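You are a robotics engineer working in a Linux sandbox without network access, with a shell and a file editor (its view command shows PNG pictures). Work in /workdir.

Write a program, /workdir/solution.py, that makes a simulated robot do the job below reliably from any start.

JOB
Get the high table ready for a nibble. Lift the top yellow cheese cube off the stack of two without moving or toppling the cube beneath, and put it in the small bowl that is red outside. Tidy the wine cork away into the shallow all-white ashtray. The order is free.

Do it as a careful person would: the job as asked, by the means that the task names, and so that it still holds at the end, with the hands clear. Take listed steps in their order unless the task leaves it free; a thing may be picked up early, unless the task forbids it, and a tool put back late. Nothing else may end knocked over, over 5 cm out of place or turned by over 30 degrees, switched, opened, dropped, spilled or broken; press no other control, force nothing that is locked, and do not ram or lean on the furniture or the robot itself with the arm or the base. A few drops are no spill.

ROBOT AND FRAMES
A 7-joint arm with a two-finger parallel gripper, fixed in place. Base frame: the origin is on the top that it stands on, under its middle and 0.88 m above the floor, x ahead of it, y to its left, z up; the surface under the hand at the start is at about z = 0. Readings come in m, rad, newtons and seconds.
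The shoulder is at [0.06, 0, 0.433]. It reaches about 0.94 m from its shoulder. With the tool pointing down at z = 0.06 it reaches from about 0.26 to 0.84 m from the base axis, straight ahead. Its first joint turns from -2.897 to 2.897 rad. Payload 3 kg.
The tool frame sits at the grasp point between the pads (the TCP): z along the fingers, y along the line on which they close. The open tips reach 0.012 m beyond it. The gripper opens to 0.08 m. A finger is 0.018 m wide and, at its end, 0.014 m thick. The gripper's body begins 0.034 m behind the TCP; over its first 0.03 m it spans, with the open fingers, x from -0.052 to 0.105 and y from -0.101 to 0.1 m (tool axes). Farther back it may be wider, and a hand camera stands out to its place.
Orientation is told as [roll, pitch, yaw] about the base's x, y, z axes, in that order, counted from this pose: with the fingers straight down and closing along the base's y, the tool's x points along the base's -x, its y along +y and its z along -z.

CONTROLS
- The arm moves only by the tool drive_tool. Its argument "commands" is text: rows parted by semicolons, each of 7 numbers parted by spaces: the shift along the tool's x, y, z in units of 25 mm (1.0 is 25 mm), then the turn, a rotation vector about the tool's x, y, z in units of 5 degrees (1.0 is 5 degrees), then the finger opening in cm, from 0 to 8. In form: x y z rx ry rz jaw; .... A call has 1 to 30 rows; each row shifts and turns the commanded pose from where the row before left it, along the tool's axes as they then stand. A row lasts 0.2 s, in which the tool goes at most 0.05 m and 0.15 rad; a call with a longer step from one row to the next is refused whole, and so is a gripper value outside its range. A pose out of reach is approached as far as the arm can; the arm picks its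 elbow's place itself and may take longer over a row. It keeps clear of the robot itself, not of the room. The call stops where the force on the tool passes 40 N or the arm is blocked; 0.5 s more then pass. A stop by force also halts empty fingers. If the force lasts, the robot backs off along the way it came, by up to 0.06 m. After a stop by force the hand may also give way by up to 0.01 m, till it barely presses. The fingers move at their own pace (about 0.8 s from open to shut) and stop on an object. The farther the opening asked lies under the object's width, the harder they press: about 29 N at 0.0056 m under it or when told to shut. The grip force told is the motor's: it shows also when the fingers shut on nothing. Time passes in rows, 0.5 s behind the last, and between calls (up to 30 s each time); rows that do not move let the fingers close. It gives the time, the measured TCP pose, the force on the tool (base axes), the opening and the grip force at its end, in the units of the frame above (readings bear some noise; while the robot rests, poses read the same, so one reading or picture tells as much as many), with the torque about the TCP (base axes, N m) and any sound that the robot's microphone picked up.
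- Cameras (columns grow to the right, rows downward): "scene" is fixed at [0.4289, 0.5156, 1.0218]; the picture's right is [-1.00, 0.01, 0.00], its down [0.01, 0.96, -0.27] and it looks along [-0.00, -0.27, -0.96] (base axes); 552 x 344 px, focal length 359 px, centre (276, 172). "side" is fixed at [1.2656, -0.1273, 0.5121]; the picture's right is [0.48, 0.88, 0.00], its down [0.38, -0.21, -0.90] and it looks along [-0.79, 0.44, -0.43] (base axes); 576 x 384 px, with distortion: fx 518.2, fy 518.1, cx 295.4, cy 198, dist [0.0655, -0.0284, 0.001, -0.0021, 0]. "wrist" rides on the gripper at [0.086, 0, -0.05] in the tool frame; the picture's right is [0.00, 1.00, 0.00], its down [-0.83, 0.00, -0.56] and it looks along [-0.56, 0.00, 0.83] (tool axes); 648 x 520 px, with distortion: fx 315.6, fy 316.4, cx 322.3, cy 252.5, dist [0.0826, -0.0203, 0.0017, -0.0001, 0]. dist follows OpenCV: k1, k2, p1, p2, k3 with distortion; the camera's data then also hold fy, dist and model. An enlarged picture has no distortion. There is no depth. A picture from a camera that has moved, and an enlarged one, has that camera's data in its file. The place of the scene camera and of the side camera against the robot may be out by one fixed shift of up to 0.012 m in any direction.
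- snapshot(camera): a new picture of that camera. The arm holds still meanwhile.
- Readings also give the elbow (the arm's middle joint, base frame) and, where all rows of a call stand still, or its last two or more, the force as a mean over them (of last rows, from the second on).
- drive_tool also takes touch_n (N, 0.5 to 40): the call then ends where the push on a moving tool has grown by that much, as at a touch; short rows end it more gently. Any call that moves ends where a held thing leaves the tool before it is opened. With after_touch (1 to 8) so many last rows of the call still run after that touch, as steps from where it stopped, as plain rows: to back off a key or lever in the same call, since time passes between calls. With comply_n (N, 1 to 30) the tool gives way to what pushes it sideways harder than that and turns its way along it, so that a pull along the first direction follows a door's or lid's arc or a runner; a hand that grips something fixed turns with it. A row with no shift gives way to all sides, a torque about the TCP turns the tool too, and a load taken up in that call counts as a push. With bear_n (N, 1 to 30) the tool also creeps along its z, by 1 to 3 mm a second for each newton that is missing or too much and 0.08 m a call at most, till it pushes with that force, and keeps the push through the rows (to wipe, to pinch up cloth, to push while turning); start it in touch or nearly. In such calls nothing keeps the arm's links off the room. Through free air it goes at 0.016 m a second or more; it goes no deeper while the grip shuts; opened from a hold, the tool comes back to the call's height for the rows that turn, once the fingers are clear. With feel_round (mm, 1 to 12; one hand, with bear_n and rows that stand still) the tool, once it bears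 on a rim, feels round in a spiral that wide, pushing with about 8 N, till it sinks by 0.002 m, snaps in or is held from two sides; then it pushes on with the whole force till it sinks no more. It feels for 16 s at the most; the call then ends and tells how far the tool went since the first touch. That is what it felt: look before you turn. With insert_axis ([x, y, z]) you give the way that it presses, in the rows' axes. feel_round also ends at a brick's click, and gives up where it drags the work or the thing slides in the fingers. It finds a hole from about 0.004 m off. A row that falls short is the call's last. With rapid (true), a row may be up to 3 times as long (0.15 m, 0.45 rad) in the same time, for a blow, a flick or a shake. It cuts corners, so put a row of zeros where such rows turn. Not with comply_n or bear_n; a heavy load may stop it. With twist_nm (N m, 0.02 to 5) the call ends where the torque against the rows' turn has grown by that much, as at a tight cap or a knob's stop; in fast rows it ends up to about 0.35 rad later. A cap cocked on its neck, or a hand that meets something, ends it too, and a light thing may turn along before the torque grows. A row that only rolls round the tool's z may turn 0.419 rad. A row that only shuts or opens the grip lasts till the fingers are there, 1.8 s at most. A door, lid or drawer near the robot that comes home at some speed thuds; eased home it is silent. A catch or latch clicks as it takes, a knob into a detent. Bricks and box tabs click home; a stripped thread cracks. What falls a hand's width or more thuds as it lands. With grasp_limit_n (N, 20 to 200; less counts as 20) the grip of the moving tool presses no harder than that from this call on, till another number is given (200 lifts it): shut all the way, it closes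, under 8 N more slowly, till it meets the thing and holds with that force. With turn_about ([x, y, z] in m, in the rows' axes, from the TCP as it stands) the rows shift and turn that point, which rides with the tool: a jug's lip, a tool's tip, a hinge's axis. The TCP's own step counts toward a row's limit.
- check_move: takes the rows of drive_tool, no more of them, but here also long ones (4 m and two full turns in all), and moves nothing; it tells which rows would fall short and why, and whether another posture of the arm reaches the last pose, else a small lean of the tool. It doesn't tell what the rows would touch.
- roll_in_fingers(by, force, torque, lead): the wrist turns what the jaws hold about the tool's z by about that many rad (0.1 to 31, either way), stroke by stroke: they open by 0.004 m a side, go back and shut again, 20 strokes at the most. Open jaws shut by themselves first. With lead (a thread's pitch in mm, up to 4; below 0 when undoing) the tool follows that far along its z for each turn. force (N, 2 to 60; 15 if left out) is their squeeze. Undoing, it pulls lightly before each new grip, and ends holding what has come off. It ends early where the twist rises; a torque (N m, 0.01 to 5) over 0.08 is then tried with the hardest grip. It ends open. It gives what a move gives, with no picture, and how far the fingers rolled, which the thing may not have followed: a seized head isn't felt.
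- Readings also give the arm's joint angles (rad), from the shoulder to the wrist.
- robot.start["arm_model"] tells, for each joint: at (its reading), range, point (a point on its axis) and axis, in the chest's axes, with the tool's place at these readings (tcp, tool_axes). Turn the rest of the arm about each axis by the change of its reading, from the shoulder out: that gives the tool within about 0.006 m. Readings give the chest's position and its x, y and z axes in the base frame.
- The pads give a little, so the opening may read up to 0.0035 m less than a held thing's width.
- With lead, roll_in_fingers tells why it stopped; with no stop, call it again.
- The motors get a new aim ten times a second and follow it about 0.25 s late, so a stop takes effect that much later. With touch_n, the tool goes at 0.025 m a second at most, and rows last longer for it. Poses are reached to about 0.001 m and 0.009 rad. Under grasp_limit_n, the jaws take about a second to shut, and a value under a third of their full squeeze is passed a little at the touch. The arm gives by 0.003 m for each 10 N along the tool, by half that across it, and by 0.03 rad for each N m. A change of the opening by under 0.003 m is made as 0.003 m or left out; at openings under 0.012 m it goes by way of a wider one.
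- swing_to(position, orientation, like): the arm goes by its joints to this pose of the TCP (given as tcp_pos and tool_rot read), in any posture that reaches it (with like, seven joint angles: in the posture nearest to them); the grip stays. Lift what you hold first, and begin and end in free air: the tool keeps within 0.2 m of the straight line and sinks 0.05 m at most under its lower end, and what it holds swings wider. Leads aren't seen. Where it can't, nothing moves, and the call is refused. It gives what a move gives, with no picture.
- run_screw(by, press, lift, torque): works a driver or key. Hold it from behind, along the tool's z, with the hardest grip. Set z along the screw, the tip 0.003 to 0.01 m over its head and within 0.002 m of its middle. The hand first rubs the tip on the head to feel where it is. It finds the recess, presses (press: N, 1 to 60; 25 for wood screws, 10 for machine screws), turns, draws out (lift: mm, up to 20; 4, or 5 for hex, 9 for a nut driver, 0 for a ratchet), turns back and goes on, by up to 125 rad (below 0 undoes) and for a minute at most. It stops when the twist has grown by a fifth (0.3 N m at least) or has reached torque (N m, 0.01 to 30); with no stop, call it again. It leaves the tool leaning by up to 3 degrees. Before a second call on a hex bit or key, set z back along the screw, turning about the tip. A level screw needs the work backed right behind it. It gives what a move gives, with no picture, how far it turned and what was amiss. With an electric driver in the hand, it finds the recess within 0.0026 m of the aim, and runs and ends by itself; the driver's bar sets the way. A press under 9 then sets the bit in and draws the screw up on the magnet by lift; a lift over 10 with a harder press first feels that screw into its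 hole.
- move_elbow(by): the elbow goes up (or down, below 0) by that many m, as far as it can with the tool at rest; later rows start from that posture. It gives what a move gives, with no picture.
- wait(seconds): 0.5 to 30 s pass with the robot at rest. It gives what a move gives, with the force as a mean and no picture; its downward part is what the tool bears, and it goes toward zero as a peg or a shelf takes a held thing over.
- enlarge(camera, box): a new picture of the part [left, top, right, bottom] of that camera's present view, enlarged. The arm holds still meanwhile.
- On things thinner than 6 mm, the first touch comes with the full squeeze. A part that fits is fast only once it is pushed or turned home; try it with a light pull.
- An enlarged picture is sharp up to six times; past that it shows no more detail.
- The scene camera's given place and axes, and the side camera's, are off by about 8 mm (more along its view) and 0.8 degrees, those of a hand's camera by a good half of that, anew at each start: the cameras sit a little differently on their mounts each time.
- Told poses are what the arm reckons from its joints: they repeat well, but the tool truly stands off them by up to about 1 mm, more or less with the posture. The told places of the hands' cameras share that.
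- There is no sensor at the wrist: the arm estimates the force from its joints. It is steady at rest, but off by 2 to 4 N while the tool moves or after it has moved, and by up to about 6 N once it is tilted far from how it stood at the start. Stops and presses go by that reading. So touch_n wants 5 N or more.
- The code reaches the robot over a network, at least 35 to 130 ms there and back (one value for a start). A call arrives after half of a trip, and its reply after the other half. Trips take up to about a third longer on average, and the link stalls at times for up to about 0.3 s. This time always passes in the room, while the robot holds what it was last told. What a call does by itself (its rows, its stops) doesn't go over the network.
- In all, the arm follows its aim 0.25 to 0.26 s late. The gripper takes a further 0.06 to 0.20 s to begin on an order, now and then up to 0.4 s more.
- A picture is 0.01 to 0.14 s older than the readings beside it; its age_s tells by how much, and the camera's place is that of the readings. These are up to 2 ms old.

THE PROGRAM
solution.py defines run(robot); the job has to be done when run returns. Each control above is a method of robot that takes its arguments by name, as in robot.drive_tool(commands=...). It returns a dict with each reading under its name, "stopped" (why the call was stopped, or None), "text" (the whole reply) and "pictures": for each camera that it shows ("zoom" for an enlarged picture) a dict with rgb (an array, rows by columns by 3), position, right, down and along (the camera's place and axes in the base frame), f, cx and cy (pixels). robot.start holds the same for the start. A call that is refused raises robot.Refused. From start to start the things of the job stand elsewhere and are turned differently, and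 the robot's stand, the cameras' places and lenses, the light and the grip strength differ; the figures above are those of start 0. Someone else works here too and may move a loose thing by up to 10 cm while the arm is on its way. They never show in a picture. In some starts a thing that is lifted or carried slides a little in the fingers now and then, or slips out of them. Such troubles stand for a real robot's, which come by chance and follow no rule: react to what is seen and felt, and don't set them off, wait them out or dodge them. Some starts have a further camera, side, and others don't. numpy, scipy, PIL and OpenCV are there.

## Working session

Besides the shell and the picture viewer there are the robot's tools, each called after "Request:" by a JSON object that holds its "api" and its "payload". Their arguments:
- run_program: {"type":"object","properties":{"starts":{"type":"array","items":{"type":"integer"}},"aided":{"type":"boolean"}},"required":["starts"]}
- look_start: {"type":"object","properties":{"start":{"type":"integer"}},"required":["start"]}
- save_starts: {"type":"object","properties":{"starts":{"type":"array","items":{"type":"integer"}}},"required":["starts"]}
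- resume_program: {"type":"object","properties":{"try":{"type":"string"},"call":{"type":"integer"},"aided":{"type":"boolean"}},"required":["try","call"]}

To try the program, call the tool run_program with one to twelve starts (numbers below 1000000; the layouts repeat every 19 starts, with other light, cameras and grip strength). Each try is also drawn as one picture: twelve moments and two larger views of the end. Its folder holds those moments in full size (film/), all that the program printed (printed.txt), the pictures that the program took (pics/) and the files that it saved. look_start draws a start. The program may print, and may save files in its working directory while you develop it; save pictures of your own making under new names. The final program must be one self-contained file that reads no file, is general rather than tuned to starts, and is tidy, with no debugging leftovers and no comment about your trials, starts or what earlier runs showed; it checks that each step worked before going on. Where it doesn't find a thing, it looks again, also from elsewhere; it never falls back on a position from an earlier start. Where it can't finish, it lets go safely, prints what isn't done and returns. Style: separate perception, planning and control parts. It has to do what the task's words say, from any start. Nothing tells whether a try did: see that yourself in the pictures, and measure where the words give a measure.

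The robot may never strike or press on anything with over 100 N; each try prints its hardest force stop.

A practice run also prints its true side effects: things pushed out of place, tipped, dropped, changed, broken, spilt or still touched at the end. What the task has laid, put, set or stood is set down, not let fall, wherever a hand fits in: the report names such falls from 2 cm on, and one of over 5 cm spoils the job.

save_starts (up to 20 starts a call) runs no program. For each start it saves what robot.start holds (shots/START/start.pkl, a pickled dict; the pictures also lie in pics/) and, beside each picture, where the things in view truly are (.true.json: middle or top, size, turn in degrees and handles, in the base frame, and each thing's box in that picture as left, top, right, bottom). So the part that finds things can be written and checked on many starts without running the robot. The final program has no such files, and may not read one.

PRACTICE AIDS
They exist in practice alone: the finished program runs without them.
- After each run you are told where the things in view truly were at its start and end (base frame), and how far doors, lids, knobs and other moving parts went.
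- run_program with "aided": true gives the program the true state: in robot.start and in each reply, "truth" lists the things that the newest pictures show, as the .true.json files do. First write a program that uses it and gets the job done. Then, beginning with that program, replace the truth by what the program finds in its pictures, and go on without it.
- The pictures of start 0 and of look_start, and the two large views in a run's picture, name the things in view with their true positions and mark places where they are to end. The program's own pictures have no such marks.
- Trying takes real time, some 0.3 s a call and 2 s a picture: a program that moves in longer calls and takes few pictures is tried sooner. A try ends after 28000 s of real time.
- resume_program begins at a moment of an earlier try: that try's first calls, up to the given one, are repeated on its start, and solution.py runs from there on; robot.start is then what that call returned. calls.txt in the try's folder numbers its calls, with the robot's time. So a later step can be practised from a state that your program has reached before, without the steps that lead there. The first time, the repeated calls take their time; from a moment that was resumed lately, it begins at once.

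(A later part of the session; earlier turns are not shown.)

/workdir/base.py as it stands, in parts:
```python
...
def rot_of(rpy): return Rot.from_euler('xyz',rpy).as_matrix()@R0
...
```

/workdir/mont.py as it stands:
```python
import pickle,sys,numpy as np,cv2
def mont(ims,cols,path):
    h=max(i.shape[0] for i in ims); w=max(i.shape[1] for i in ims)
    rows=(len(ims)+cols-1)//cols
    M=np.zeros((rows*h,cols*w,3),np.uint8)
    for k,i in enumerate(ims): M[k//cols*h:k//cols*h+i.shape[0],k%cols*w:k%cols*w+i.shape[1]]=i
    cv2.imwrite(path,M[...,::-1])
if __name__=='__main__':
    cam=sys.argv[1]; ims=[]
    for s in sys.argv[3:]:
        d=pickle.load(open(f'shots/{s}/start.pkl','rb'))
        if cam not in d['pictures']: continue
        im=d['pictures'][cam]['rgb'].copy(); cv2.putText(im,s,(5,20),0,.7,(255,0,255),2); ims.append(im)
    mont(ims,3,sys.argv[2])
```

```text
move [0.2705 0.3378 0.1   ] err mm [-0.2 -1.3  0.4] rot [0. 0. 0.] None [0.4, 0.5, -1.3] 0.0198 37.4 []
move [0.2161 0.4184 0.17  ] err mm [0.  0.  0.7] rot [-0.005 -0.     0.004] None [-0.3, 0.6, -0.7] 0.0198 39.0 []
move [0.204 0.444 0.09 ] err mm [ 0.4  0.  -0.7] rot [ 0.007 -0.004  0.   ] None [0.2, -0.5, -1.8] 0.0198 40.3 []
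move [0.204 0.444 0.09 ] err mm [0.2 0.1 0.2] rot [-0.003  0.002  0.002] None [0.2, 0.3, -1.5] 0.0198 41.2 []
move [0.204  0.444  0.0235] err mm [0.  0.1 0.8] rot [-0.002 -0.004 -0.008] None [-0.1, 0.2, 0.1] 0.0198 45.1 []
grip 0.024800000000000003 0.0247 0.0 46.2
move [0.2041 0.4441 0.1   ] err mm [-0.3  0.1  0.3] rot [ 0.002 -0.001 -0.   ] None [-0.5, -0.2, -0.6] 0.0247 48.0 []
move [0.1954 0.4154 0.17  ] err mm [0.6 0.4 0. ] rot [0.005 0.    0.001] None [-0.2, 0.4, -1.9] 0.0247 49.0 []

start 18: the program ran to its end; ended at 52 s after 47 calls; force stops 0; side effects: none; picture: runs/007_start18/film.png
truly, at the start (base frame, m): hard cheese cube middle [0.354, 0.225, 0.036], turned 133.0 degrees; ramekin middle [0.719, 0.408, 0.021], turned -70.0 degrees; wine cork middle [0.224, 0.323, 0.01], turned 133.0 degrees; white ashtray middle [0.341, 0.336, 0.014], turned -46.0 degrees; hard cheese cube middle [0.354, 0.225, 0.012], turned 133.0 degrees
truly, at the end (base frame, m): hard cheese cube middle [0.719, 0.408, 0.017], turned 121.0 degrees; ramekin middle [0.719, 0.408, 0.021], turned -71.0 degrees; wine cork middle [0.34, 0.336, 0.019], turned 140.0 degrees; white ashtray middle [0.341, 0.336, 0.014], turned -46.0 degrees; hard cheese cube middle [0.354, 0.225, 0.012], turned 133.0 degrees
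truly, parts that move: far beige bar stool seat turns from 0 (shut) to 360 (open) degrees: 0 at the start, 0 to 0 on the way, 0 at the end
] rot [ 0.    -0.005  0.001] None [-1.9, -0.7, 1.7] 0.05 10.2 []
grip 0 0.0252 20.8 12.5
move [0.3543 0.2249 0.1   ] err mm [-0.7  0.4  0.6] rot [-0.     0.    -0.001] None [0.0, -1.6, -1.5] 0.0252 13.9 []
move [0.7004 0.4024 0.17  ] err mm [ 0.3  0.1 -1.3] rot [-0.002  0.004 -0.004] None [-2.2, 0.1, -0.1] 0.0252 16.8 []
move [0.719 0.408 0.09 ] err mm [1.  0.6 1.1] rot [ 0.    -0.005  0.002] None [-2.6, -1.6, -0.4] 0.0252 18.1 []
move [0.719 0.408 0.09 ] err mm [-0.9  0.3 -0.3] rot [ 0.002 -0.003  0.002] None [-2.4, 0.1, 1.2] 0.0252 19.1 []
move [0.719 0.408 0.03 ] err mm [-0.1  0.1  0. ] rot [-0.007  0.002 -0.007] None [-1.2, 0.2, -1.3] 0.0252 22.7 []
grip 0.0302 0.0302 0.0 24.0
move [0.7186 0.4078 0.1   ] err mm [-0.5  0.3 -0.2] rot [0. 0. 0.] None [-0.9, -0.8, -1.9] 0.0302 25.6 []
move [0.6966 0.4058 0.17  ] err mm [-0.1 -0.1 -0.5] rot [0.002 0.002 0.   ] None [-0.7, -0.9, 0.3] 0.0302 26.6 []
move [0.3318 0.3157 0.17  ] err mm [-0.4  1.3  0.6] rot [ 0.003 -0.004  0.006] None [-3.0, -2.1, 1.1] 0.08 29.5 []
move [0.2024 0.2844 0.17  ] err mm [0.  0.2 0.2] rot [ 0.002  0.002 -0.005] None [-1.6, -0.5, -0.4] 0.08 31.0 []
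move [0.224  0.323  0.0745] err mm [-0.6 -0.7  0. ] rot [-0.004  0.007  0.002] None [-2.6, -2.2, -1.7] 0.0564 32.5 []
move [0.224  0.323  0.0745] err mm [ 0.7  0.1 -0.6] rot [ 0.003 -0.002  0.003] None [-2.0, -1.5, 0.3] 0.0494 33.9 []
move [0.224  0.323  0.0145] err mm [-0.6  0.2  0.2] rot [-0.005  0.002 -0.007] None [-1.0, -2.2, -0.7] 0.0494 35.8 []
grip 0 0.02 16.8 38.5
move [0.2233 0.3232 0.1   ] err mm [-0.2 -0.2  0.6] rot [-0.    -0.     0.001] None [-1.9, -0.6, -0.7] 0.02 40.3 []
move [0.3371 0.328  0.17  ] err mm [-0.  -0.2  0.3] rot [ 0.002 -0.002  0.002] None [-3.1, -1.4, -1.2] 0.0198 42.3 []
move [0.341 0.336 0.09 ] err mm [ 0.3  0.3 -0.3] rot [0.002 0.002 0.   ] None [-3.9, -0.9, -1.7] 0.0198 43.6 []
move [0.341 0.336 0.09 ] err mm [ 0.1  0.2 -0.4] rot [0.002 0.002 0.   ] None [-3.7, -0.9, -2.0] 0.0198 44.5 []
move [0.341  0.336  0.0235] err mm [-0.1  0.3 13.4] rot [-0.    -0.006 -0.001] stopped in row 15: the force on the tool changed by as much as was asked; the commanded pose now lies on the row's line, as far along as the tool got [-2.8, -1.9, -0.3] 0.0198 48.3 []
grip 0.024800000000000003 0.0248 0.1 49.6
move [0.341  0.3363 0.1   ] err mm [-0.1  0.1 -0.8] rot [0. 0. 0.] None [-1.5, -1.7, -0.7] 0.0248 51.2 []
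move [0.3273 0.3285 0.17  ] err mm [ 0.8 -0.4  0.7] rot [-0.005 -0.002 -0.   ] None [-1.6, -1.2, -1.8] 0.0248 52.2 []

start 6: the program ran to its end; ended at 52 s after 47 calls; force stops 0; side effects: none; picture: runs/007_start6/film.png
truly, at the start (base frame, m): hard cheese cube middle [0.397, 0.235, 0.036], turned 128.0 degrees; ramekin middle [0.547, 0.199, 0.021], turned 35.0 degrees; wine cork middle [0.275, 0.343, 0.01], turned 128.0 degrees; white ashtray middle [0.584, 0.607, 0.014], turned -154.0 degrees; hard cheese cube middle [0.397, 0.235, 0.012], turned 128.0 degrees
truly, at the end (base frame, m): hard cheese cube middle [0.547, 0.196, 0.017], turned 112.0 degrees; ramekin middle [0.547, 0.198, 0.021], turned 35.0 degrees; wine cork middle [0.584, 0.605, 0.018], turned 140.0 degrees; white ashtray middle [0.584, 0.607, 0.014], turned -154.0 degrees; hard cheese cube middle [0.397, 0.235, 0.012], turned 128.0 degrees
truly, parts that move: far beige bar stool seat turns from 0 (shut) to 360 (open) degrees: 0 at the start, 0 to 0 on the way, 0 at the end; near beige bar stool seat turns from 0 (shut) to 360 (open) degrees: 0 at the start, 0 to 0 on the way, 0 at the end
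err mm [-0.6  0.1  0.2] rot [ 0.001  0.002 -0.   ] None [0.8, 0.1, -1.8] 0.0252 12.4 []
move [0.5246 0.1819 0.17  ] err mm [-0.7  0.8 -0.6] rot [ 0.    -0.002  0.001] None [-0.5, -1.0, -0.9] 0.0252 14.6 []
move [0.547 0.199 0.09 ] err mm [ 1.1 -0.3 -0.3] rot [-0.007 -0.003 -0.001] None [0.3, 0.5, 1.2] 0.0252 15.8 []
move [0.547 0.199 0.09 ] err mm [ 0.3 -0.7  0.3] rot [-0.002  0.004 -0.001] None [-0.5, 0.0, 0.7] 0.0252 17.4 []
move [0.547 0.199 0.03 ] err mm [ 0.1 -0.6  5.2] rot [ 0.005 -0.002 -0.001] stopped in row 16: the force on the tool changed by as much as was asked; the commanded pose now lies on the row's line, as far along as the tool got [0.5, -0.7, 2.9] 0.0252 21.4 []
grip 0.0302 0.0302 0.0 22.6
move [0.5471 0.1984 0.1   ] err mm [-0.5 -0.2 -0.1] rot [0. 0. 0.] None [0.4, 0.7, -1.6] 0.0302 24.2 []
move [0.5209 0.1933 0.17  ] err mm [ 0.6 -0.2  0.3] rot [-0.    -0.002 -0.001] None [0.2, 0.3, -0.9] 0.0302 25.2 []
move [0.5666 0.5865 0.17  ] err mm [ 1.2  0.6 -1.8] rot [0.002 0.005 0.001] None [-1.4, -2.1, 0.1] 0.0799 27.9 []
move [0.2694 0.3315 0.17  ] err mm [-1.1 -0.3 -0.2] rot [ 0.    -0.002  0.004] None [0.8, 0.6, 0.3] 0.0799 30.7 []
move [0.275  0.343  0.0765] err mm [ 0.4 -0.1  0.3] rot [-0.001  0.002 -0.004] None [-0.1, 0.4, 1.0] 0.05 32.1 []
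move [0.275  0.343  0.0765] err mm [0.3 0.  0.6] rot [-0.001  0.    -0.005] None [-0.2, 0.4, 0.9] 0.05 32.9 []
move [0.275  0.343  0.0165] err mm [ 0.5  0.6 -0.2] rot [0.001 0.002 0.003] None [-0.8, 0.4, 1.2] 0.05 34.9 []
grip 0 0.0202 18.2 36.8
move [0.2756 0.3436 0.1   ] err mm [-0.5 -0.5 -0.2] rot [-0.     0.002 -0.   ] None [-0.4, -0.1, -0.8] 0.0202 38.6 []
move [0.5752 0.579  0.17  ] err mm [ 0.1 -1.2  0.9] rot [-0.002  0.    -0.001] None [0.1, -0.7, 0.0] 0.0202 41.2 []
move [0.584 0.607 0.09 ] err mm [0.8 1.  2.6] rot [ 0.005 -0.005  0.005] None [-0.2, 0.2, -0.6] 0.0202 42.5 []
move [0.584 0.607 0.09 ] err mm [ 0.  -0.2 -1.6] rot [-0.007  0.    -0.001] None [-0.7, 0.3, 1.0] 0.0202 43.4 []
move [0.584  0.607  0.0255] err mm [0.2 0.3 0.6] rot [ 0.003 -0.002 -0.004] stopped in row 16: the force on the tool changed by as much as was asked; the commanded pose now lies on the row's line, as far along as the tool got [0.2, 0.5, 2.3] 0.0202 47.5 []
grip 0.0252 0.025 0.1 49.1
move [0.5842 0.6073 0.1   ] err mm [ 0.2 -0.1 -0.5] rot [-0.001  0.002 -0.001] None [-0.1, 0.6, -0.1] 0.025 50.7 []
move [0.5743 0.5798 0.17  ] err mm [-0.4 -0.3 -0.2] rot [ 0.002 -0.002  0.002] None [-0.4, 0.4, -0.5] 0.025 51.6 []
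```

```bash
cd /workdir; python3 -c "
import pickle,cv2,numpy as np
from mont import mont
from base import *
ims=[]
for s,tags in [(18,['cork_hover','cork_pre','cork_lift','ashtray_hover','ashtray_in','ashtray_after']),(6,['top_lift','ramekin_hover','ramekin_in']),(17,['ashtray_look','ramekin_after','ashtray_after'])]:
    L=pickle.load(open(f'runs/007_start{s}/log.pkl','rb'))
    for t,r,l in L:
        if t in tags:
            im=cv2.resize(r['pictures']['wrist']['rgb'],None,fx=.7,fy=.7,interpolation=cv2.INTER_AREA); cv2.putText(im,f'{s} {t}',(5,20),0,.6,(255,0,255),2); ims.append(im)
mont(ims,4,'viz/a.png')
L=pickle.load(open(f'runs/007_start9/log.pkl','rb'))
for t,r,l in L:
    if t=='top_pre': print(l['text'])
for s in [0,1,2,5,8,9,13,15,16,17,18,6]:
    L=pickle.load(open(f'runs/007_start{s}/log.pkl','rb')); out=[]
    for t,r,l in L:
        if t.endswith(('lift','look2','ramekin_hover','ashtray_hover')):
            R=rot_of(l['tool_rot']); c=[R.T@(np.array(o['centre'])-l['tcp_pos']) for o in r['truth'] if 'co' in o['name'] or 'cheese' in o['name']]
            if c: out.append(np.round(min(c,key=np.linalg.norm)*1e3).astype(int).tolist())
    print(s,out)
"
```

```text
clock: 8.8
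tcp_pos: [0.409, 0.2781, 0.1053]
tool_rot: [0.0, -0.448, 0.836]
ft_force: [0.9, -0.3, -0.4]
wrist_torque: [-0.1, 0.07, 0.07]
opening: 0.05
finger_force: 0.1
joint angles: [0.483, 0.611, 0.127, 2.669, -0.073, -0.569, -0.194]
elbow: [0.275, 0.1252, 0.645]
out of reach, approached as far as the arm can: row 1 (row 1: joint 6 at its end (1 is at the shoulder); short by 0.006 m and 0.0 rad)
joints allow a turn about the tool's z of: [2.443, -3.665]
chest position: [-0.0, 0.0, 0.4331]
chest axes: [[1.0, 0.0, 0.0], [0.0, 1.0, 0.0], [0.0, 0.0, 1.0]]
0 [[0, 1, 11], [0, 1, 10], [0, 0, 10], [2, 0, 5], [2, 1, 5], [1, 1, 5]]
1 [[2, 1, 12], [3, 0, 12], [4, 1, 12], [0, 1, 3], [0, 0, 4], [0, 1, 3]]
2 [[2, 0, 11], [2, 0, 11], [3, -1, 12], [1, 0, 4], [1, -1, 3], [1, 0, 4]]
5 [[0, 0, 13], [0, 1, 15], [0, 0, 14], [0, 0, 5], [0, 0, 5], [0, 0, 4]]
8 [[1, 0, 9], [1, 0, 9], [1, 0, 10], [0, 0, 4], [0, 0, 4], [0, 0, 5]]
9 [[28, 1, 58], [1, 0, 3], [0, -1, 3], [1, 0, 4]]
13 [[1, 0, 10], [0, 0, 10], [1, -1, 10], [1, -1, 3], [1, 0, 4], [1, 0, 4]]
15 [[1, 1, 9], [1, 2, 9], [0, 2, 8], [0, 1, 4], [0, 1, 3], [0, 2, 4]]
16 [[-1, 0, 10], [-1, -1, 12], [0, 0, 11], [0, 0, 4], [0, 0, 4], [1, 0, 4]]
17 [[0, 0, 9], [0, 0, 12], [-1, -1, 12], [1, 0, 3], [0, 0, 4], [3, -1, 3]]
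18 [[1, 0, 11], [1, 0, 10], [1, -1, 10], [0, 0, 5], [1, 0, 3], [1, -1, 4]]
6 [[1, -1, 18], [0, -1, 18], [1, 0, 19], [2, -1, 5], [3, -1, 7], [4, -1, 8]]
```

View /workdir/viz/a.png

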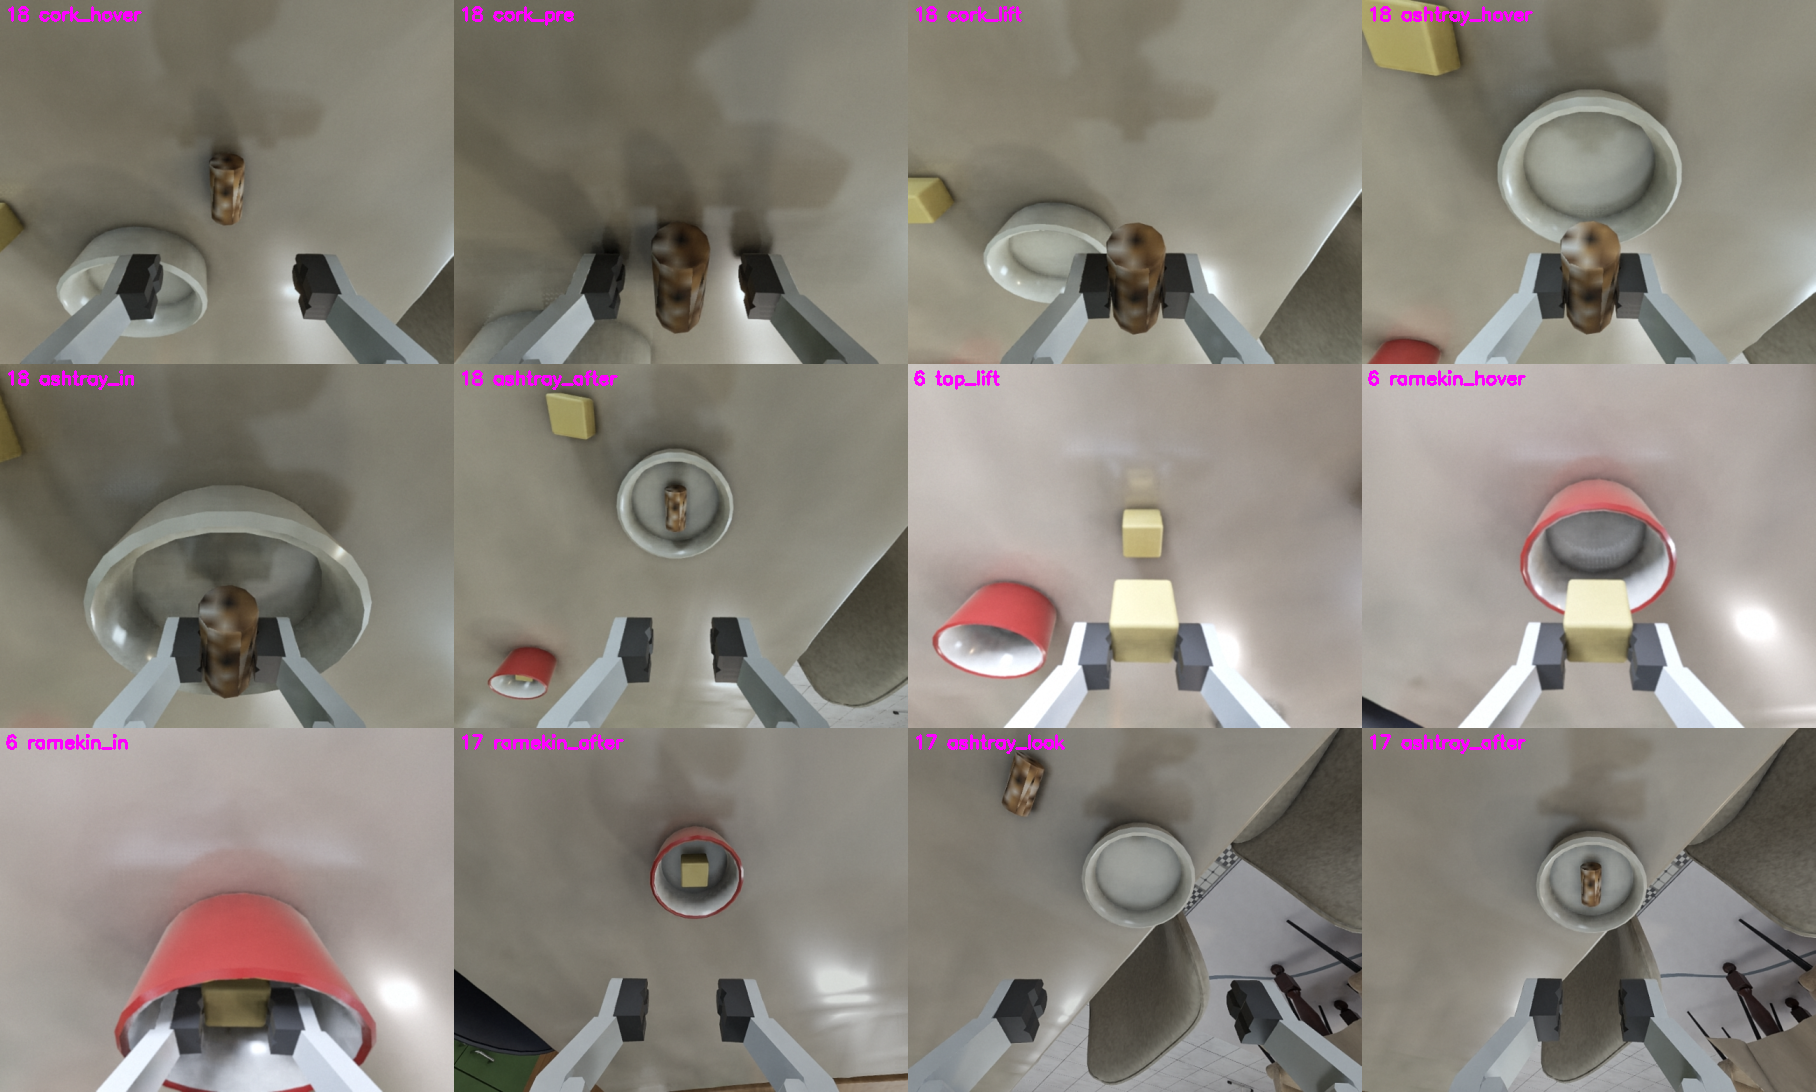

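```bash
cd /workdir; mkdir -p src; cat > src/10_model.py <<'E'
"""Put the top cheese cube into the red bowl and the wine cork into the white ashtray.

The file has five parts: models of the things and of the hand, perception, planning, control,
and the job itself. Lengths are in metres and angles in radians, in the base frame unless noted.
"""
from dataclasses import dataclass, replace
from itertools import product

import cv2
import numpy as np
from scipy.spatial.transform import Rotation

# ======================================================================================
# Models
# ======================================================================================

TOOL_DOWN = np.diag([-1.0, 1.0, -1.0])
UP = np.array([0.0, 0.0, 1.0])


def about_z(angle):
    cos, sin = np.cos(angle), np.sin(angle)
    return np.array([[cos, -sin, 0.0], [sin, cos, 0.0], [0.0, 0.0, 1.0]])


def wrap(angle, period=2 * np.pi):
    return (angle + period / 2) % period - period / 2


def circle(radius, height, count=36):
    angles = np.linspace(0, 2 * np.pi, count, endpoint=False)
    return np.c_[radius * np.cos(angles), radius * np.sin(angles), np.full(count, height)]


def box_corners(xs, ys, zs):
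    return np.array(list(product(xs, ys, zs)))


def box_distance(points, low, high):
    """Signed distance of points from an axis-aligned box."""
    excess = np.maximum(np.asarray(low) - points, points - np.asarray(high))
    return np.linalg.norm(np.maximum(excess, 0), axis=-1) + np.minimum(excess.max(axis=-1), 0)


class Piece:
    """A small convex thing; its origin is the middle of its underside, its length lies along x."""

    def __init__(self, kind, corners, symmetry):
        self.kind, self.corners, self.symmetry = kind, corners, symmetry
        self.length, self.width, self.height = np.ptp(corners, axis=0)

    def distance(self, points):
        return box_distance(points, self.corners.min(axis=0), self.corners.max(axis=0))


class Dish:
    """A round open vessel; its origin is the middle of its underside."""

    symmetry = None

    def __init__(self, kind, foot_radius, radius, wall, height, floor):
        self.kind, self.foot_radius, self.radius = kind, foot_radius, radius
        self.wall, self.height, self.floor = wall, height, floor
        self.corners = np.r_[circle(foot_radius, 0.001), circle(radius, height - 0.001)]

    def distance(self, points):
        radius, z = np.hypot(points[..., 0], points[..., 1]), points[..., 2]
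        outside = np.interp(z, [0, self.height], [self.foot_radius, self.radius])
        section = np.stack([radius - outside, z], axis=-1)
        to_wall = box_distance(section, [-self.wall, -1.0], [0.0, self.height])
        to_floor = box_distance(section, [-1.0, -1.0], [0.0, self.floor])
        return np.minimum(to_wall, to_floor)


def block_corners(side, height, bevel=0.0009):
    half = side / 2
    insets = bevel * (1 - np.eye(3))
    return np.concatenate([box_corners([x - half, half - x], [y - half, half - y], [z, height - z])
                           for x, y, z in insets])


def cork_corners(lying, radius=0.0103, length=0.042):
    corners = np.r_[circle(radius, 0.0, 16), circle(radius, length, 16)]
    return corners[:, [2, 1, 0]] + [-length / 2, 0.0, radius] if lying else corners


CUBE = Piece("cheese", block_corners(0.026, 0.024), np.pi / 2)
STACK = Piece("cheese", block_corners(0.026, 0.048), np.pi / 2)
LYING_CORK = Piece("cork", cork_corners(lying=True), np.pi)
STANDING_CORK = Piece("cork", cork_corners(lying=False), None)
BOWL = Dish("bowl", foot_radius=0.035, radius=0.041, wall=0.0035, height=0.042, floor=0.005)
ASHTRAY = Dish("ashtray", foot_radius=0.052, radius=0.054, wall=0.007, height=0.029, floor=0.0085)


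@dataclass(frozen=True, eq=False)
class Thing:
    """A shape at a place; quality tells how well it matched a picture, doubt how far off it may be."""

    shape: object
    place: np.ndarray
    yaw: float = 0.0
    quality: float = 0.0
    doubt: float = 0.0

    @property
    def top(self):
        return self.place[2] + self.shape.height

    def to_base(self, points):
        return points @ about_z(self.yaw).T + self.place

    def corners(self):
        return self.to_base(self.shape.corners)

    def distance(self, points):
        return self.shape.distance((points - self.place) @ about_z(self.yaw))

    def apart(self, other):
        return float(np.linalg.norm((self.place - other.place)[:2]))


# The hand, in the tool frame. A finger's sections: z, half its width, its inner and outer side.
TIP = 0.012
FINGER = np.array([[TIP, 0.009, 0.0, 0.0145],
                   [-0.008, 0.009, 0.0, 0.0145],
                   [-0.025, 0.0105, 0.012, 0.0263],
                   [-0.034, 0.0105, 0.012, 0.0263]])
WIDE_OPEN = 0.08


def finger_section(z, opening, side):
    half, inner, outer = (np.interp(-z, -FINGER[:, 0], column) for column in FINGER[:, 1:].T)
    return box_corners([-half, 0.0, half], side * (opening / 2 + np.array([inner, outer])), [z])


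@dataclass(frozen=True, eq=False)
class Frame:
    """A rigid frame: where its origin is, and its axes as the columns of a matrix."""

    origin: np.ndarray
    axes: np.ndarray

    def outward(self, points):
        return points @ self.axes.T + self.origin

    def inward(self, points):
        return (points - self.origin) @ self.axes

    def nudged(self, change):
        """This frame shifted by change[:3] and turned by change[3:], both in its own axes."""
        return Frame(self.outward(change[:3]), self.axes @ Rotation.from_rotvec(change[3:]).as_matrix())


def tool_frame(reading):
    turn = Rotation.from_euler("xyz", reading["tool_rot"]).as_matrix()
    return Frame(np.array(reading["tcp_pos"], float), turn @ TOOL_DOWN)


E
cat > src/20_view.py <<'E'
# ======================================================================================
# Perception
# ======================================================================================

class View:
    """A picture with its camera, its colours in Lab, and a mask of what the hand leaves free."""

    def __init__(self, picture, mount_error=np.zeros(6)):
        axes = np.column_stack([picture["right"], picture["down"], picture["along"]])
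        self.camera = Frame(np.array(picture["position"], float), axes).nudged(mount_error)
        self.focal = np.array([picture["f"], picture.get("fy", picture["f"])])
        self.centre = np.array([picture["cx"], picture["cy"]])
        self.lens = np.array(picture.get("dist", np.zeros(5)), float)
        rgb = cv2.GaussianBlur(np.asarray(picture["rgb"], np.float32) / 255, (0, 0), 0.7)
        self.lab = cv2.cvtColor(rgb, cv2.COLOR_RGB2Lab)
        self.free = np.ones(self.lab.shape[:2], np.uint8)

    def project(self, points, camera=None):
        local = (camera or self.camera).inward(points)
        x, y = np.moveaxis(local[..., :2] / np.maximum(local[..., 2:], 1e-3), -1, 0)
        k1, k2, p1, p2, k3 = self.lens
        r2 = np.minimum(x * x + y * y, 2.2)
        gain = 1 + r2 * (k1 + r2 * (k2 + r2 * k3))
        xy = np.clip(x * y, -1.1, 1.1)
        bent = np.stack([x * gain + 2 * p1 * xy + p2 * (r2 + 2 * np.minimum(x * x, r2)),
                         y * gain + 2 * p2 * xy + p1 * (r2 + 2 * np.minimum(y * y, r2))], axis=-1)
        return np.clip(bent * self.focal + self.centre, -5000, 5000)

    def pixel_size(self, point):
        """The length that one pixel spans at a point."""
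        return max(self.camera.inward(point)[2], 0.02) / self.focal[0]

    def shift_to_height(self, point, z):
        """The point at height z on the same line of sight."""
        eye = self.camera.origin
        return eye + (point - eye) * (z - eye[2]) / (point[2] - eye[2])

    def silhouette(self, points, grow=0):
        mask = np.zeros_like(self.free)
        hull = cv2.convexHull(np.round(self.project(points) * 16).astype(np.int32))
        cv2.fillConvexPoly(mask, hull, 1, shift=4)
        if grow:
            cv2.polylines(mask, [hull], True, int(grow > 0), thickness=2 * abs(grow), shift=4)
        return mask

    def hide(self, points, grow):
        self.free[self.silhouette(points, grow) > 0] = 0

    def hide_fingers(self, tool, opening):
        for side, k in product((-1, 1), range(len(FINGER) - 1)):
            part = np.concatenate([finger_section(z, opening, side) for z in FINGER[k:k + 2, 0]])
            self.hide(tool.outward(part), grow=5)


def sample(image, pixels, outside=None):
    """Bilinear samples of an image at a two-dimensional array of pixel positions."""
    mode = cv2.BORDER_REPLICATE if outside is None else cv2.BORDER_CONSTANT
    return cv2.remap(image, pixels.astype(np.float32), None, cv2.INTER_LINEAR,
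                     borderMode=mode, borderValue=outside or 0)


def nearest_edges(feature, pixels, normals, reach):
    """Offset and height of the best step along each normal.

    In a feature of one channel only falling steps count; in one of several, any change does.
    """
    offsets = np.arange(-reach - 2.0, reach + 2.01, 0.5)
    profiles = sample(feature, pixels[:, None] + normals[:, None] * offsets[:, None])
    steps = profiles[:, :-6] - profiles[:, 6:]
    steps = np.linalg.norm(steps, axis=2) if steps.ndim == 3 else steps
    offsets = offsets[3:-3]
    best = 1 + np.argmax((steps * (1 - 0.3 * (offsets / reach) ** 2))[:, 1:-1], axis=1)
    before, peak, after = (steps[np.arange(len(best)), best + k] for k in (-1, 0, 1))
    shift = np.clip(0.5 * (after - before) / np.maximum(2 * peak - before - after, 1e-6), -1, 1)
    return offsets[best] + 0.5 * shift, peak


def align(feature, contour, project, start, spread, reaches, contrast):
    """Fit parameters so that a model's contour lies on the edges of a feature image.

    contour(parameters) gives model points and their outward normals in the picture, and
    project(points, parameters) their pixels. Returns the parameters and the share of the
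    contour that found an edge of about the given contrast.
    """
    parameters, support = np.array(start, float), 0.0
    for reach in reaches:
        points, normals = contour(parameters)
        if len(points) < 8:
            return parameters, 0.0
        pixels = project(points, parameters)
        offsets, steps = nearest_edges(feature, pixels, normals, reach)
        slopes = np.column_stack([((project(points, parameters + delta) - pixels) * normals).sum(axis=1)
                                  for delta in np.diag(spread) / 100]) * 100
        trust = np.clip(steps / contrast, 0, 1) ** 2
        change = np.zeros(len(parameters))
        for scale in reach * np.array([1.0, 0.5, 0.3, 0.3]):
            weighted = slopes.T * trust / (1 + ((offsets - slopes @ change) / scale) ** 2) ** 2
            change = np.linalg.solve(weighted @ slopes + np.eye(len(change)),
                                     weighted @ offsets - (parameters - start) / spread)
        parameters += change * spread
        support = float(np.mean(trust * (np.abs(offsets - slopes @ change) < 0.7 * reach)))
    return parameters, support


def normals_of(view, points, tangents, inside, camera=None):
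    """Unit normals in the picture of a contour, pointing away from a point inside it."""
    pixels = view.project(points, camera)
    along = view.project(points + 0.01 * tangents, camera) - pixels
    normals = along[:, ::-1] * [1, -1] / np.maximum(np.linalg.norm(along, axis=1, keepdims=True), 1e-9)
    return normals * np.sign((normals * (pixels - view.project(inside, camera))).sum(axis=1, keepdims=True))


# ---- The wrist camera's true mounting, from where the dark finger pads show in its picture

# Edges of the pad on the +y finger of a shut hand, each from one end to the other (tool frame).
PAD_EDGES = np.array([[[0.009, 0.0098, 0.0085], [0.009, 0.0098, -0.0055]],
                      [[0.007, 0.009, -0.007], [-0.007, 0.009, -0.007]],
                      [[0.009, 0.002, 0.0112], [0.009, 0.008, 0.0112]],
                      [[-0.009, 0.003, -0.007], [-0.009, 0.008, -0.007]]])
PAD_MIDDLE = np.array([0.005, 0.005, 0.0])
MOUNT_SPREAD = np.array([0.004] * 3 + [0.005] * 3)


def measure_mount_error(picture, tool, opening):
    """The shift and turn of the wrist camera from its told place, and how well the pads matched."""
    view = View(picture)
    share = np.linspace(0, 1, 12)[:, None]
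    edge_points = np.concatenate([a + share * (b - a) for a, b in PAD_EDGES])
    edge_tangents = np.repeat(PAD_EDGES[:, 1] - PAD_EDGES[:, 0], len(share), axis=0)

    def on_both_fingers(local):
        local = np.broadcast_to(local, edge_points.shape) + [0, opening / 2, 0]
        return tool.outward(np.r_[local, local * [1, -1, 1]])

    points = on_both_fingers(edge_points)
    tangents = on_both_fingers(edge_points + edge_tangents) - points
    normals = normals_of(view, points, tangents, on_both_fingers(PAD_MIDDLE))
    darkness = -np.log(view.lab[..., 0] + 10)

    def project(model_points, error):
        return view.project(model_points, view.camera.nudged(error))

    shifts = box_corners(*[np.arange(-0.012, 0.0121, step) for step in (0.0008, 0.0008, 0.002)])
    pixels = view.project(points - (shifts @ view.camera.axes.T)[:, None])
    steps = sample(darkness, pixels - 3 * normals) - sample(darkness, pixels + 3 * normals)
    start = np.r_[shifts[np.argmax(np.clip(steps, -0.2, 0.6).sum(axis=1))], 0, 0, 0]
    return align(darkness, lambda _: (points, normals), project, start, MOUNT_SPREAD, (5, 3, 2, 2), 0.2)


E
cat > data.py <<'E'
import pickle,glob,json,re,numpy as np
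def shots():
    for f in sorted(glob.glob('shots/*/start.pkl'),key=lambda f:int(f.split('/')[1])):
        s=int(f.split('/')[1]); d=pickle.load(open(f,'rb'))
        allt=json.load(open(f'shots/{s}/pics/000_scene.true.json'))['things']
        for cam in ('scene','wrist'):
            t=json.load(open(f'shots/{s}/pics/000_{cam}.true.json'))['things']
            yield dict(start=s,tag='start',cam=cam,pic=d['pictures'][cam],reading=d,truth=t,all=allt)
def logs(pat='runs/007*'):
    for f in sorted(glob.glob(pat+'/log.pkl')):
        s=int(re.search(r'start(\d+)',f).group(1))
        for tag,r,last in pickle.load(open(f,'rb')):
            cam=list(r['pictures'])[0]
            yield dict(start=s,tag=tag,cam=cam,pic=r['pictures'][cam],reading=last,truth=r.get('truth',[]),all=r.get('truth',[]))
E
cat > build.sh <<'E'
cd /workdir; cat src/*.py > lib.py
E
sh build.sh; cat > t_cal.py <<'E'
import lib,numpy as np,data,time
from lib import *
np.set_printoptions(precision=2,suppress=True,linewidth=150)
D=[d for d in data.shots() if d['cam']=='wrist']
for it in range(4):
    res=[];per=[]
    for d in D:
        tool=tool_frame(d['reading']); w=d['reading']['opening']
        e,s=measure_mount_error(d['pic'],tool,w); res.append([*e*1e3,s])
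        # residual of each edge point: under own fit, and under nominal camera
        v=View(d['pic'],e); v0=View(d['pic']); sh=np.linspace(0,1,12)[:,None]; row=[]
        for k,(a,b) in enumerate(lib.PAD_EDGES):
            for sd in (1,-1):
                f=lambda p:tool.outward((np.broadcast_to(p,(12,3))+[0,w/2,0])*[1,sd,1])
                P=f(a+sh*(b-a)); n=normals_of(v,P,f(b)-f(a),f(PAD_MIDDLE)); px=v.project(P)
                o,st=nearest_edges(-np.log(v.lab[...,0]+10),px,n,4)
                row.append([np.where(st>.15,o,np.nan),np.where(st>.15,o+((px-v0.project(P))*n).sum(1),np.nan)])
        per.append(row)
    res=np.array(res); per=np.array(per)
    print('mean',res.mean(0),'sd',res.std(0),'min support',res[:,6].min())
    own=np.nanmedian(per[:,:,0],0)
    # move edges so that own-fit residuals vanish, and mean camera shift is absorbed
    d=D[0]; tool=tool_frame(d['reading']); v=View(d['pic']); E=lib.PAD_EDGES.copy()
    vm=View(d['pic'],res[:,:6].mean(0)/1e3)
    for k,(a,b) in enumerate(E):
        r=(own[2*k]+own[2*k+1])/2; c=np.polyfit(np.linspace(0,1,12),r,1)
        ax=[1,1,2,0][k]
        for j in (0,1):
            f=lambda p:tool.outward((p+[0,.04,0])[None])
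            n=normals_of(v,f(E[k,j]),f(b)-f(a),f(PAD_MIDDLE))
            g=((v.project(f(E[k,j]+np.eye(3)[ax]*1e-3))-v.project(f(E[k,j])))*n).sum()/1e-3
            m=((vm.project(f(E[k,j]))-v.project(f(E[k,j])))*n).sum()
            lib.PAD_EDGES[k,j,ax]+=(np.polyval(c,j)+m)/g
print(np.nanmedian(per[:,:,0],0)[:,::3]); print((lib.PAD_EDGES*1e3).round(2).tolist())
E
python3 t_cal.py 2>&1 | grep -v Warn
```

```text
mean [-0.08  1.13 -1.32  0.09  0.13  0.42  0.71] sd [3.34 2.88 5.26 0.91 2.16 3.7  0.05] min support 0.44836902618408203
mean [-0.09 -0.05 -0.07 -0.16 -0.03  0.07  0.66] sd [3.23 2.86 5.13 0.4  1.97 3.58 0.05] min support 0.4170830249786377
mean [-0.19 -0.16 -0.31  0.46  0.03 -0.03  0.63] sd [3.41 2.89 4.97 0.36 1.93 3.67 0.05] min support 0.3502263128757477
mean [-0.07 -0.26 -0.53  0.58  0.06 -0.01  0.6 ] sd [3.61 2.84 4.89 0.39 1.86 3.58 0.05] min support 0.3518005311489105
[[ 0.03  0.06 -0.02 -0.03]
 [ 0.11  0.1   0.01 -0.07]
 [-0.32 -0.1   0.07  0.22]
 [-0.32 -0.13  0.04  0.17]
 [-0.06 -0.06  0.1   1.53]
 [-0.09  0.02  0.01 -0.34]
 [-1.39 -0.1   1.22  0.53]
 [-1.46 -0.12  1.15  0.37]]
[[[9.0, 9.71, 8.5], [9.0, 9.85, -5.5]], [[7.0, 7.1, -7.0], [-7.0, 6.86, -7.0]], [[9.0, 2.0, 12.78], [9.0, 8.0, 12.92]], [[-5.88, 3.0, -7.0], [-3.26, 8.0, -7.0]]]
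```

```bash
cd /workdir; cat > t_cal2.py <<'E'
import lib,numpy as np,data,cv2
from lib import *
from mont import mont
D=[d for d in data.shots() if d['cam']=='wrist']
ims=[]
for d in [D[3],D[6],D[8],D[17]]:
    tool=tool_frame(d['reading']); w=d['reading']['opening']
    e,s=measure_mount_error(d['pic'],tool,w); v=View(d['pic'],e); print(e.round(4),s)
    c=v.project(tool.outward(np.array([[0,-.045,0]])))[0].astype(int)-[60,60]
    im=cv2.resize(d['pic']['rgb'][c[1]:c[1]+120,c[0]:c[0]+120],None,fx=4,fy=4,interpolation=cv2.INTER_CUBIC)
    for a,b in PAD_EDGES:
        for t in np.linspace(0,1,4):
            p=v.project(tool.outward(((a+t*(b-a)+[0,w/2,0])*[1,-1,1])[None]))[0]
            cv2.circle(im,tuple(((p-c+.5)*4-.5).round().astype(int).tolist()),2,(255,0,0),-1)
    ims.append(im)
mont(ims,4,'viz/a.png')
E
python3 t_cal2.py
```

```text
[-0.0035  0.0016 -0.0015 -0.0006 -0.0002  0.0002] 0.7292545437812805
[-0.0042 -0.0002  0.0054 -0.0018 -0.0027 -0.0038] 0.698094367980957
[-0.0024  0.0023 -0.0036  0.0001  0.0008  0.0008] 0.7395942211151123
[-0.0017  0.0013  0.0005 -0.0005 -0.0021 -0.0042] 0.729282557964325
```

View /workdir/viz/a.png

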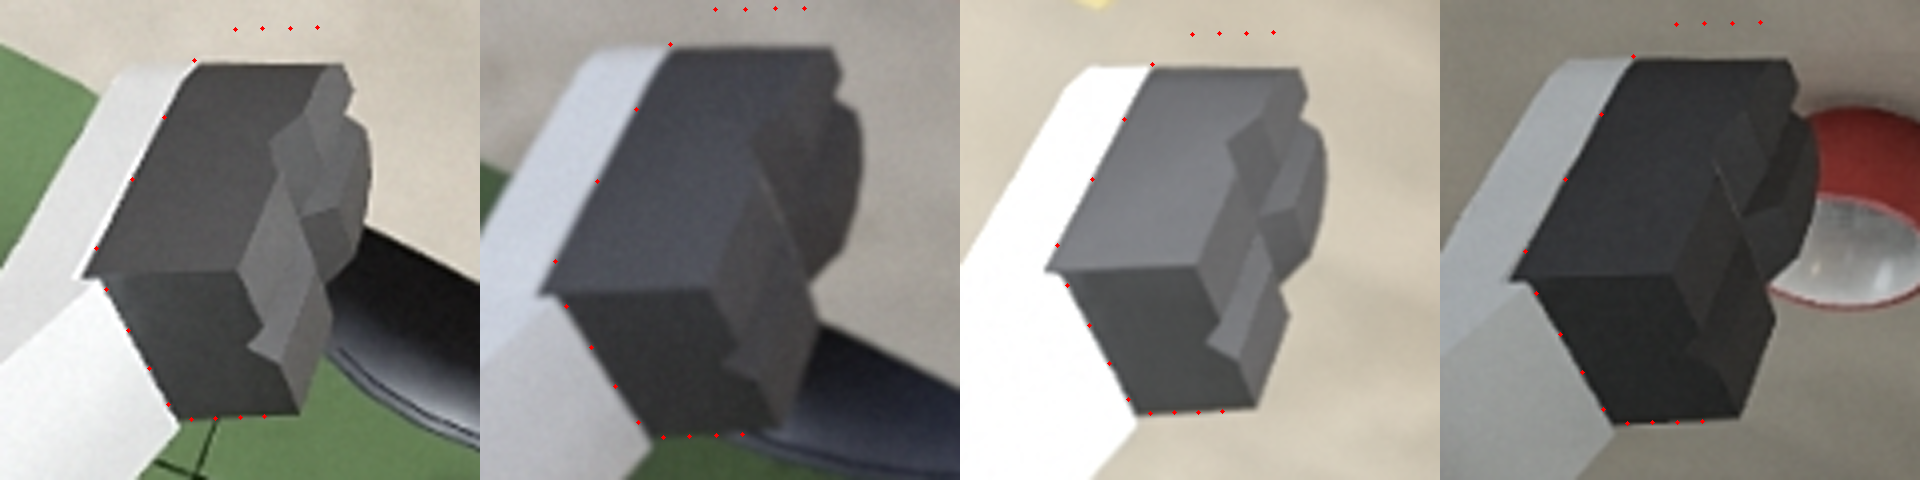

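```bash
cd /workdir; python3 - <<'E'
import re
s=open('src/20_view.py').read()
a=s.index('PAD_EDGES = '); b=s.index('PAD_MIDDLE = ')
s=s[:a]+'''PAD_EDGES = np.array([[[0.009, 0.0098, 0.0065], [0.009, 0.0098, -0.0055]],
                      [[0.007, 0.0088, -0.007], [-0.007, 0.0088, -0.007]],
                      [[0.009, 0.002, 0.008], [0.009, 0.008, 0.008]],
                      [[-0.009, 0.002, -0.007], [-0.009, 0.007, -0.007]]])
'''+s[b:]
s=s.replace('darkness = -np.log(view.lab[..., 0] + 10)','darkness = -view.lab[..., 0]').replace('np.clip(steps, -0.2, 0.6)','np.clip(steps, -8, 25)').replace('(5, 3, 2, 2), 0.2)','(5, 3, 2, 2), 8.0)')
open('src/20_view.py','w').write(s)
s=open('t_cal.py').read().replace('-np.log(v.lab[...,0]+10)','-v.lab[...,0]').replace('st>.15','st>6').replace("for it in range(4)","for it in range(3)")
open('t_cal.py','w').write(s)
E
sh build.sh; python3 t_cal.py 2>&1 | grep -v Warn
cat > t_col.py <<'E'
import numpy as np,data,cv2
from lib import *
np.set_printoptions(precision=1,suppress=True,linewidth=170)
def thing(o):
    n=o['name']; c=np.array(o['centre']); y=np.radians(o['yaw'])
    sh=CUBE if 'cheese' in n else LYING_CORK if 'cork' in n else BOWL if 'ramekin' in n else ASHTRAY if 'ashtray' in n else None
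    if sh is None: return None
    return Thing(sh,c-[0,0,sh.height/2],y+(np.pi/2 if sh is LYING_CORK else 0))
if __name__=='__main__':
  R={}
  for d in list(data.shots())+list(data.logs()):
    if d['cam']!='wrist' or not d['tag'].endswith(('start','look')): continue
    tool=tool_frame(d['reading']); w=d['reading']['opening']
    e,s=measure_mount_error(d['pic'],tool,w); v=View(d['pic'],e); v.hide_fingers(tool,w)
    for o in d['truth']:
        t=thing(o)
        if t is None or (t.shape is CUBE and t.place[2]<.02): continue
        m=v.silhouette(t.corners(),-2)>0
        if m.sum()<100 or (v.free[m]==0).any(): continue
        ring=(v.silhouette(t.corners(),40)>0)&(v.silhouette(t.corners(),20)==0)&(v.free>0)
        bg=np.median(v.lab[ring],0); x=v.lab[m]-bg
        R.setdefault(t.shape.kind,[]).append([*bg,*np.percentile(x,15,axis=0),*np.percentile(x,50,axis=0),*np.percentile(x,85,axis=0)])
  for k,r in R.items():
    print(k,len(r),' bg | p15 | p50 | p85'); print(np.percentile(r,[0,5,50,95,100],axis=0))
E
python3 t_col.py
```

```text
mean [-0.07  1.32 -0.86 -0.21 -0.36  0.73  0.93] sd [3.2  2.97 5.38 0.92 2.07 3.78 0.07] min support 0.7389516234397888
mean [-0.06 -0.08 -0.22  0.43 -0.5   0.72  0.91] sd [3.17 2.98 5.28 0.53 2.03 3.94 0.06] min support 0.7296826243400574
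mean [-0.06 -0.07 -0.25  0.64 -0.54  0.68  0.91] sd [3.16 2.97 5.28 0.57 2.17 3.91 0.06] min support 0.7489050030708313
[[-0.01 -0.04 -0.06 -0.11]
 [ 0.12  0.01 -0.08 -0.14]
 [-0.14 -0.01  0.1   0.21]
 [-0.23 -0.08  0.05  0.14]
 [ 0.27  0.23  0.18  0.16]
 [ 0.02  0.07  0.07  0.1 ]
 [ 0.15  0.12  0.11  0.21]
 [-0.01  0.05  0.06  0.08]]
[[[9.0, 10.23, 6.5], [9.0, 10.34, -5.5]], [[7.0, 7.47, -7.0], [-7.0, 7.26, -7.0]], [[9.0, 2.0, 10.01], [9.0, 8.0, 10.15]], [[-5.08, 2.0, -7.0], [-5.31, 7.0, -7.0]]]Traceback (most recent call last):
  File "/workdir/t_col.py", line 16, in <module>
    t=thing(o)
  File "/workdir/t_col.py", line 5, in thing
    n=o['name']; c=np.array(o['centre']); y=np.radians(o['yaw'])
                                                       ~^^^^^^^
KeyError: 'yaw'
```

```bash
cd /workdir; python3 - <<'E'
s=open('src/20_view.py').read()
a=s.index('PAD_EDGES = '); b=s.index('PAD_MIDDLE = ')
s=s[:a]+'''PAD_EDGES = np.array([[[0.009, 0.0102, 0.0075], [0.009, 0.0103, -0.004]],
                      [[0.007, 0.0082, -0.0054], [-0.007, 0.008, -0.0054]],
                      [[0.009, 0.002, 0.0099], [0.009, 0.008, 0.0099]],
                      [[-0.0085, 0.002, -0.0054], [-0.0085, 0.007, -0.0054]]])
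'''+s[b:]
open('src/20_view.py','w').write(s)
s=open('t_col.py').read().replace("o['yaw']","o.get('yaw',0)").replace("c=np.array(o['centre'])","c=np.array(o.get('centre',[0,0,0]))")
open('t_col.py','w').write(s)
E
sh build.sh; python3 t_cal.py 2>&1 | grep -v Warn | sed -n '1,3p;$p'; python3 t_col.py
```

```text
mean [-0.12  0.29  0.63  0.4   0.2   1.62  0.69] sd [3.23 2.96 5.46 0.88 2.38 4.41 0.06] min support 0.5137648582458496
mean [-0.08 -0.07  0.12 -0.63 -0.06  1.34  0.79] sd [3.21 2.95 5.5  0.78 1.98 3.76 0.09] min support 0.5836908221244812
mean [-0.05 -0.18 -0.17 -0.33 -0.5   0.74  0.94] sd [3.23 2.99 5.41 0.9  2.15 3.8  0.07] min support 0.7504252791404724
[[[9.0, 10.24, 7.5], [9.0, 10.28, -4.0]], [[7.0, 9.12, -5.4], [-7.0, 9.12, -5.4]], [[9.0, 2.0, 10.0], [9.0, 8.0, 10.13]], [[-8.38, 2.0, -5.4], [-8.64, 7.0, -5.4]]]
cheese 75  bg | p15 | p50 | p85
[[ 50.1  -2.9   0.6 -22.4  -8.9  -5.6  -2.   -6.5  15.5   3.9  -6.1  16.2]
 [ 53.5  -1.5   2.9  -3.4  -6.5   9.6   7.9  -5.9  16.4   9.   -5.   17.9]
 [ 63.1   1.2   6.9  10.5  -4.9  16.   12.4  -4.4  18.9  14.9  -3.8  20.4]
 [ 75.6   4.5  11.6  14.9  -4.   20.6  16.8  -3.4  21.9  26.4  -1.   24.3]
 [ 80.3   6.1  12.5  16.1  -2.9  22.2  21.1  -2.5  23.7  31.6   0.8  25.7]]
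cork 75  bg | p15 | p50 | p85
[[ 47.7  -2.4  -2.4 -36.3   0.5   0.2 -22.6   2.4   5.3 -12.9   4.2  11.3]
 [ 50.1  -1.5   2.8 -34.6   1.    1.5 -22.    3.2   6.7  -7.8   5.2  11.8]
 [ 58.7   1.5   6.6 -20.3   2.3   3.9  -9.8   4.4   8.8   2.1   6.6  13.8]
 [ 67.3   4.5  11.1 -13.5   3.1   6.   -2.1   5.2  11.3  14.1   7.7  16.6]
 [ 79.    6.   11.8 -10.3   3.8   8.7   5.6   5.9  14.7  22.3   8.2  21.5]]
bowl 91  bg | p15 | p50 | p85
[[ 47.4  -2.6   1.  -37.4  -4.6  -9.6 -30.6  -2.6  -6.4 -27.9  -0.7  -4.1]
 [ 54.8  -0.7   3.2 -34.6  -3.   -8.7 -24.7  -2.2  -5.8 -17.8   2.2  -2.7]
 [ 63.9   1.9   6.7 -26.5  -1.7  -6.6 -15.6  -0.2  -4.3  11.   33.2  12.9]
 [ 77.6   5.5  11.4 -18.4  21.3   6.6  -6.7  36.8  15.   18.3  45.   18.6]
 [ 82.5   7.9  12.9 -14.5  26.5  10.4  -0.7  41.7  16.8  23.6  49.8  19.9]]
ashtray 75  bg | p15 | p50 | p85
[[ 48.5  -2.5  -2.2 -31.5  -3.1  -8.4 -27.5  -2.5  -5.8 -21.1  -1.8  -3.4]
 [ 52.5  -1.7   2.5 -19.3  -2.8  -7.5  -2.5  -2.1  -4.9   7.2  -1.7  -3.2]
 [ 62.9   1.6   6.9  -7.4  -2.3  -5.2   4.5  -1.7  -3.4  15.2  -1.2  -1.8]
 [ 71.6   4.8  11.4  -0.4  -1.8  -2.8  10.1  -1.3  -1.1  23.9  -0.6   0.6]
 [ 83.3   6.2  13.2   2.5  -1.5   0.7  14.8  -1.    1.6  27.6  -0.    3. ]]
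```

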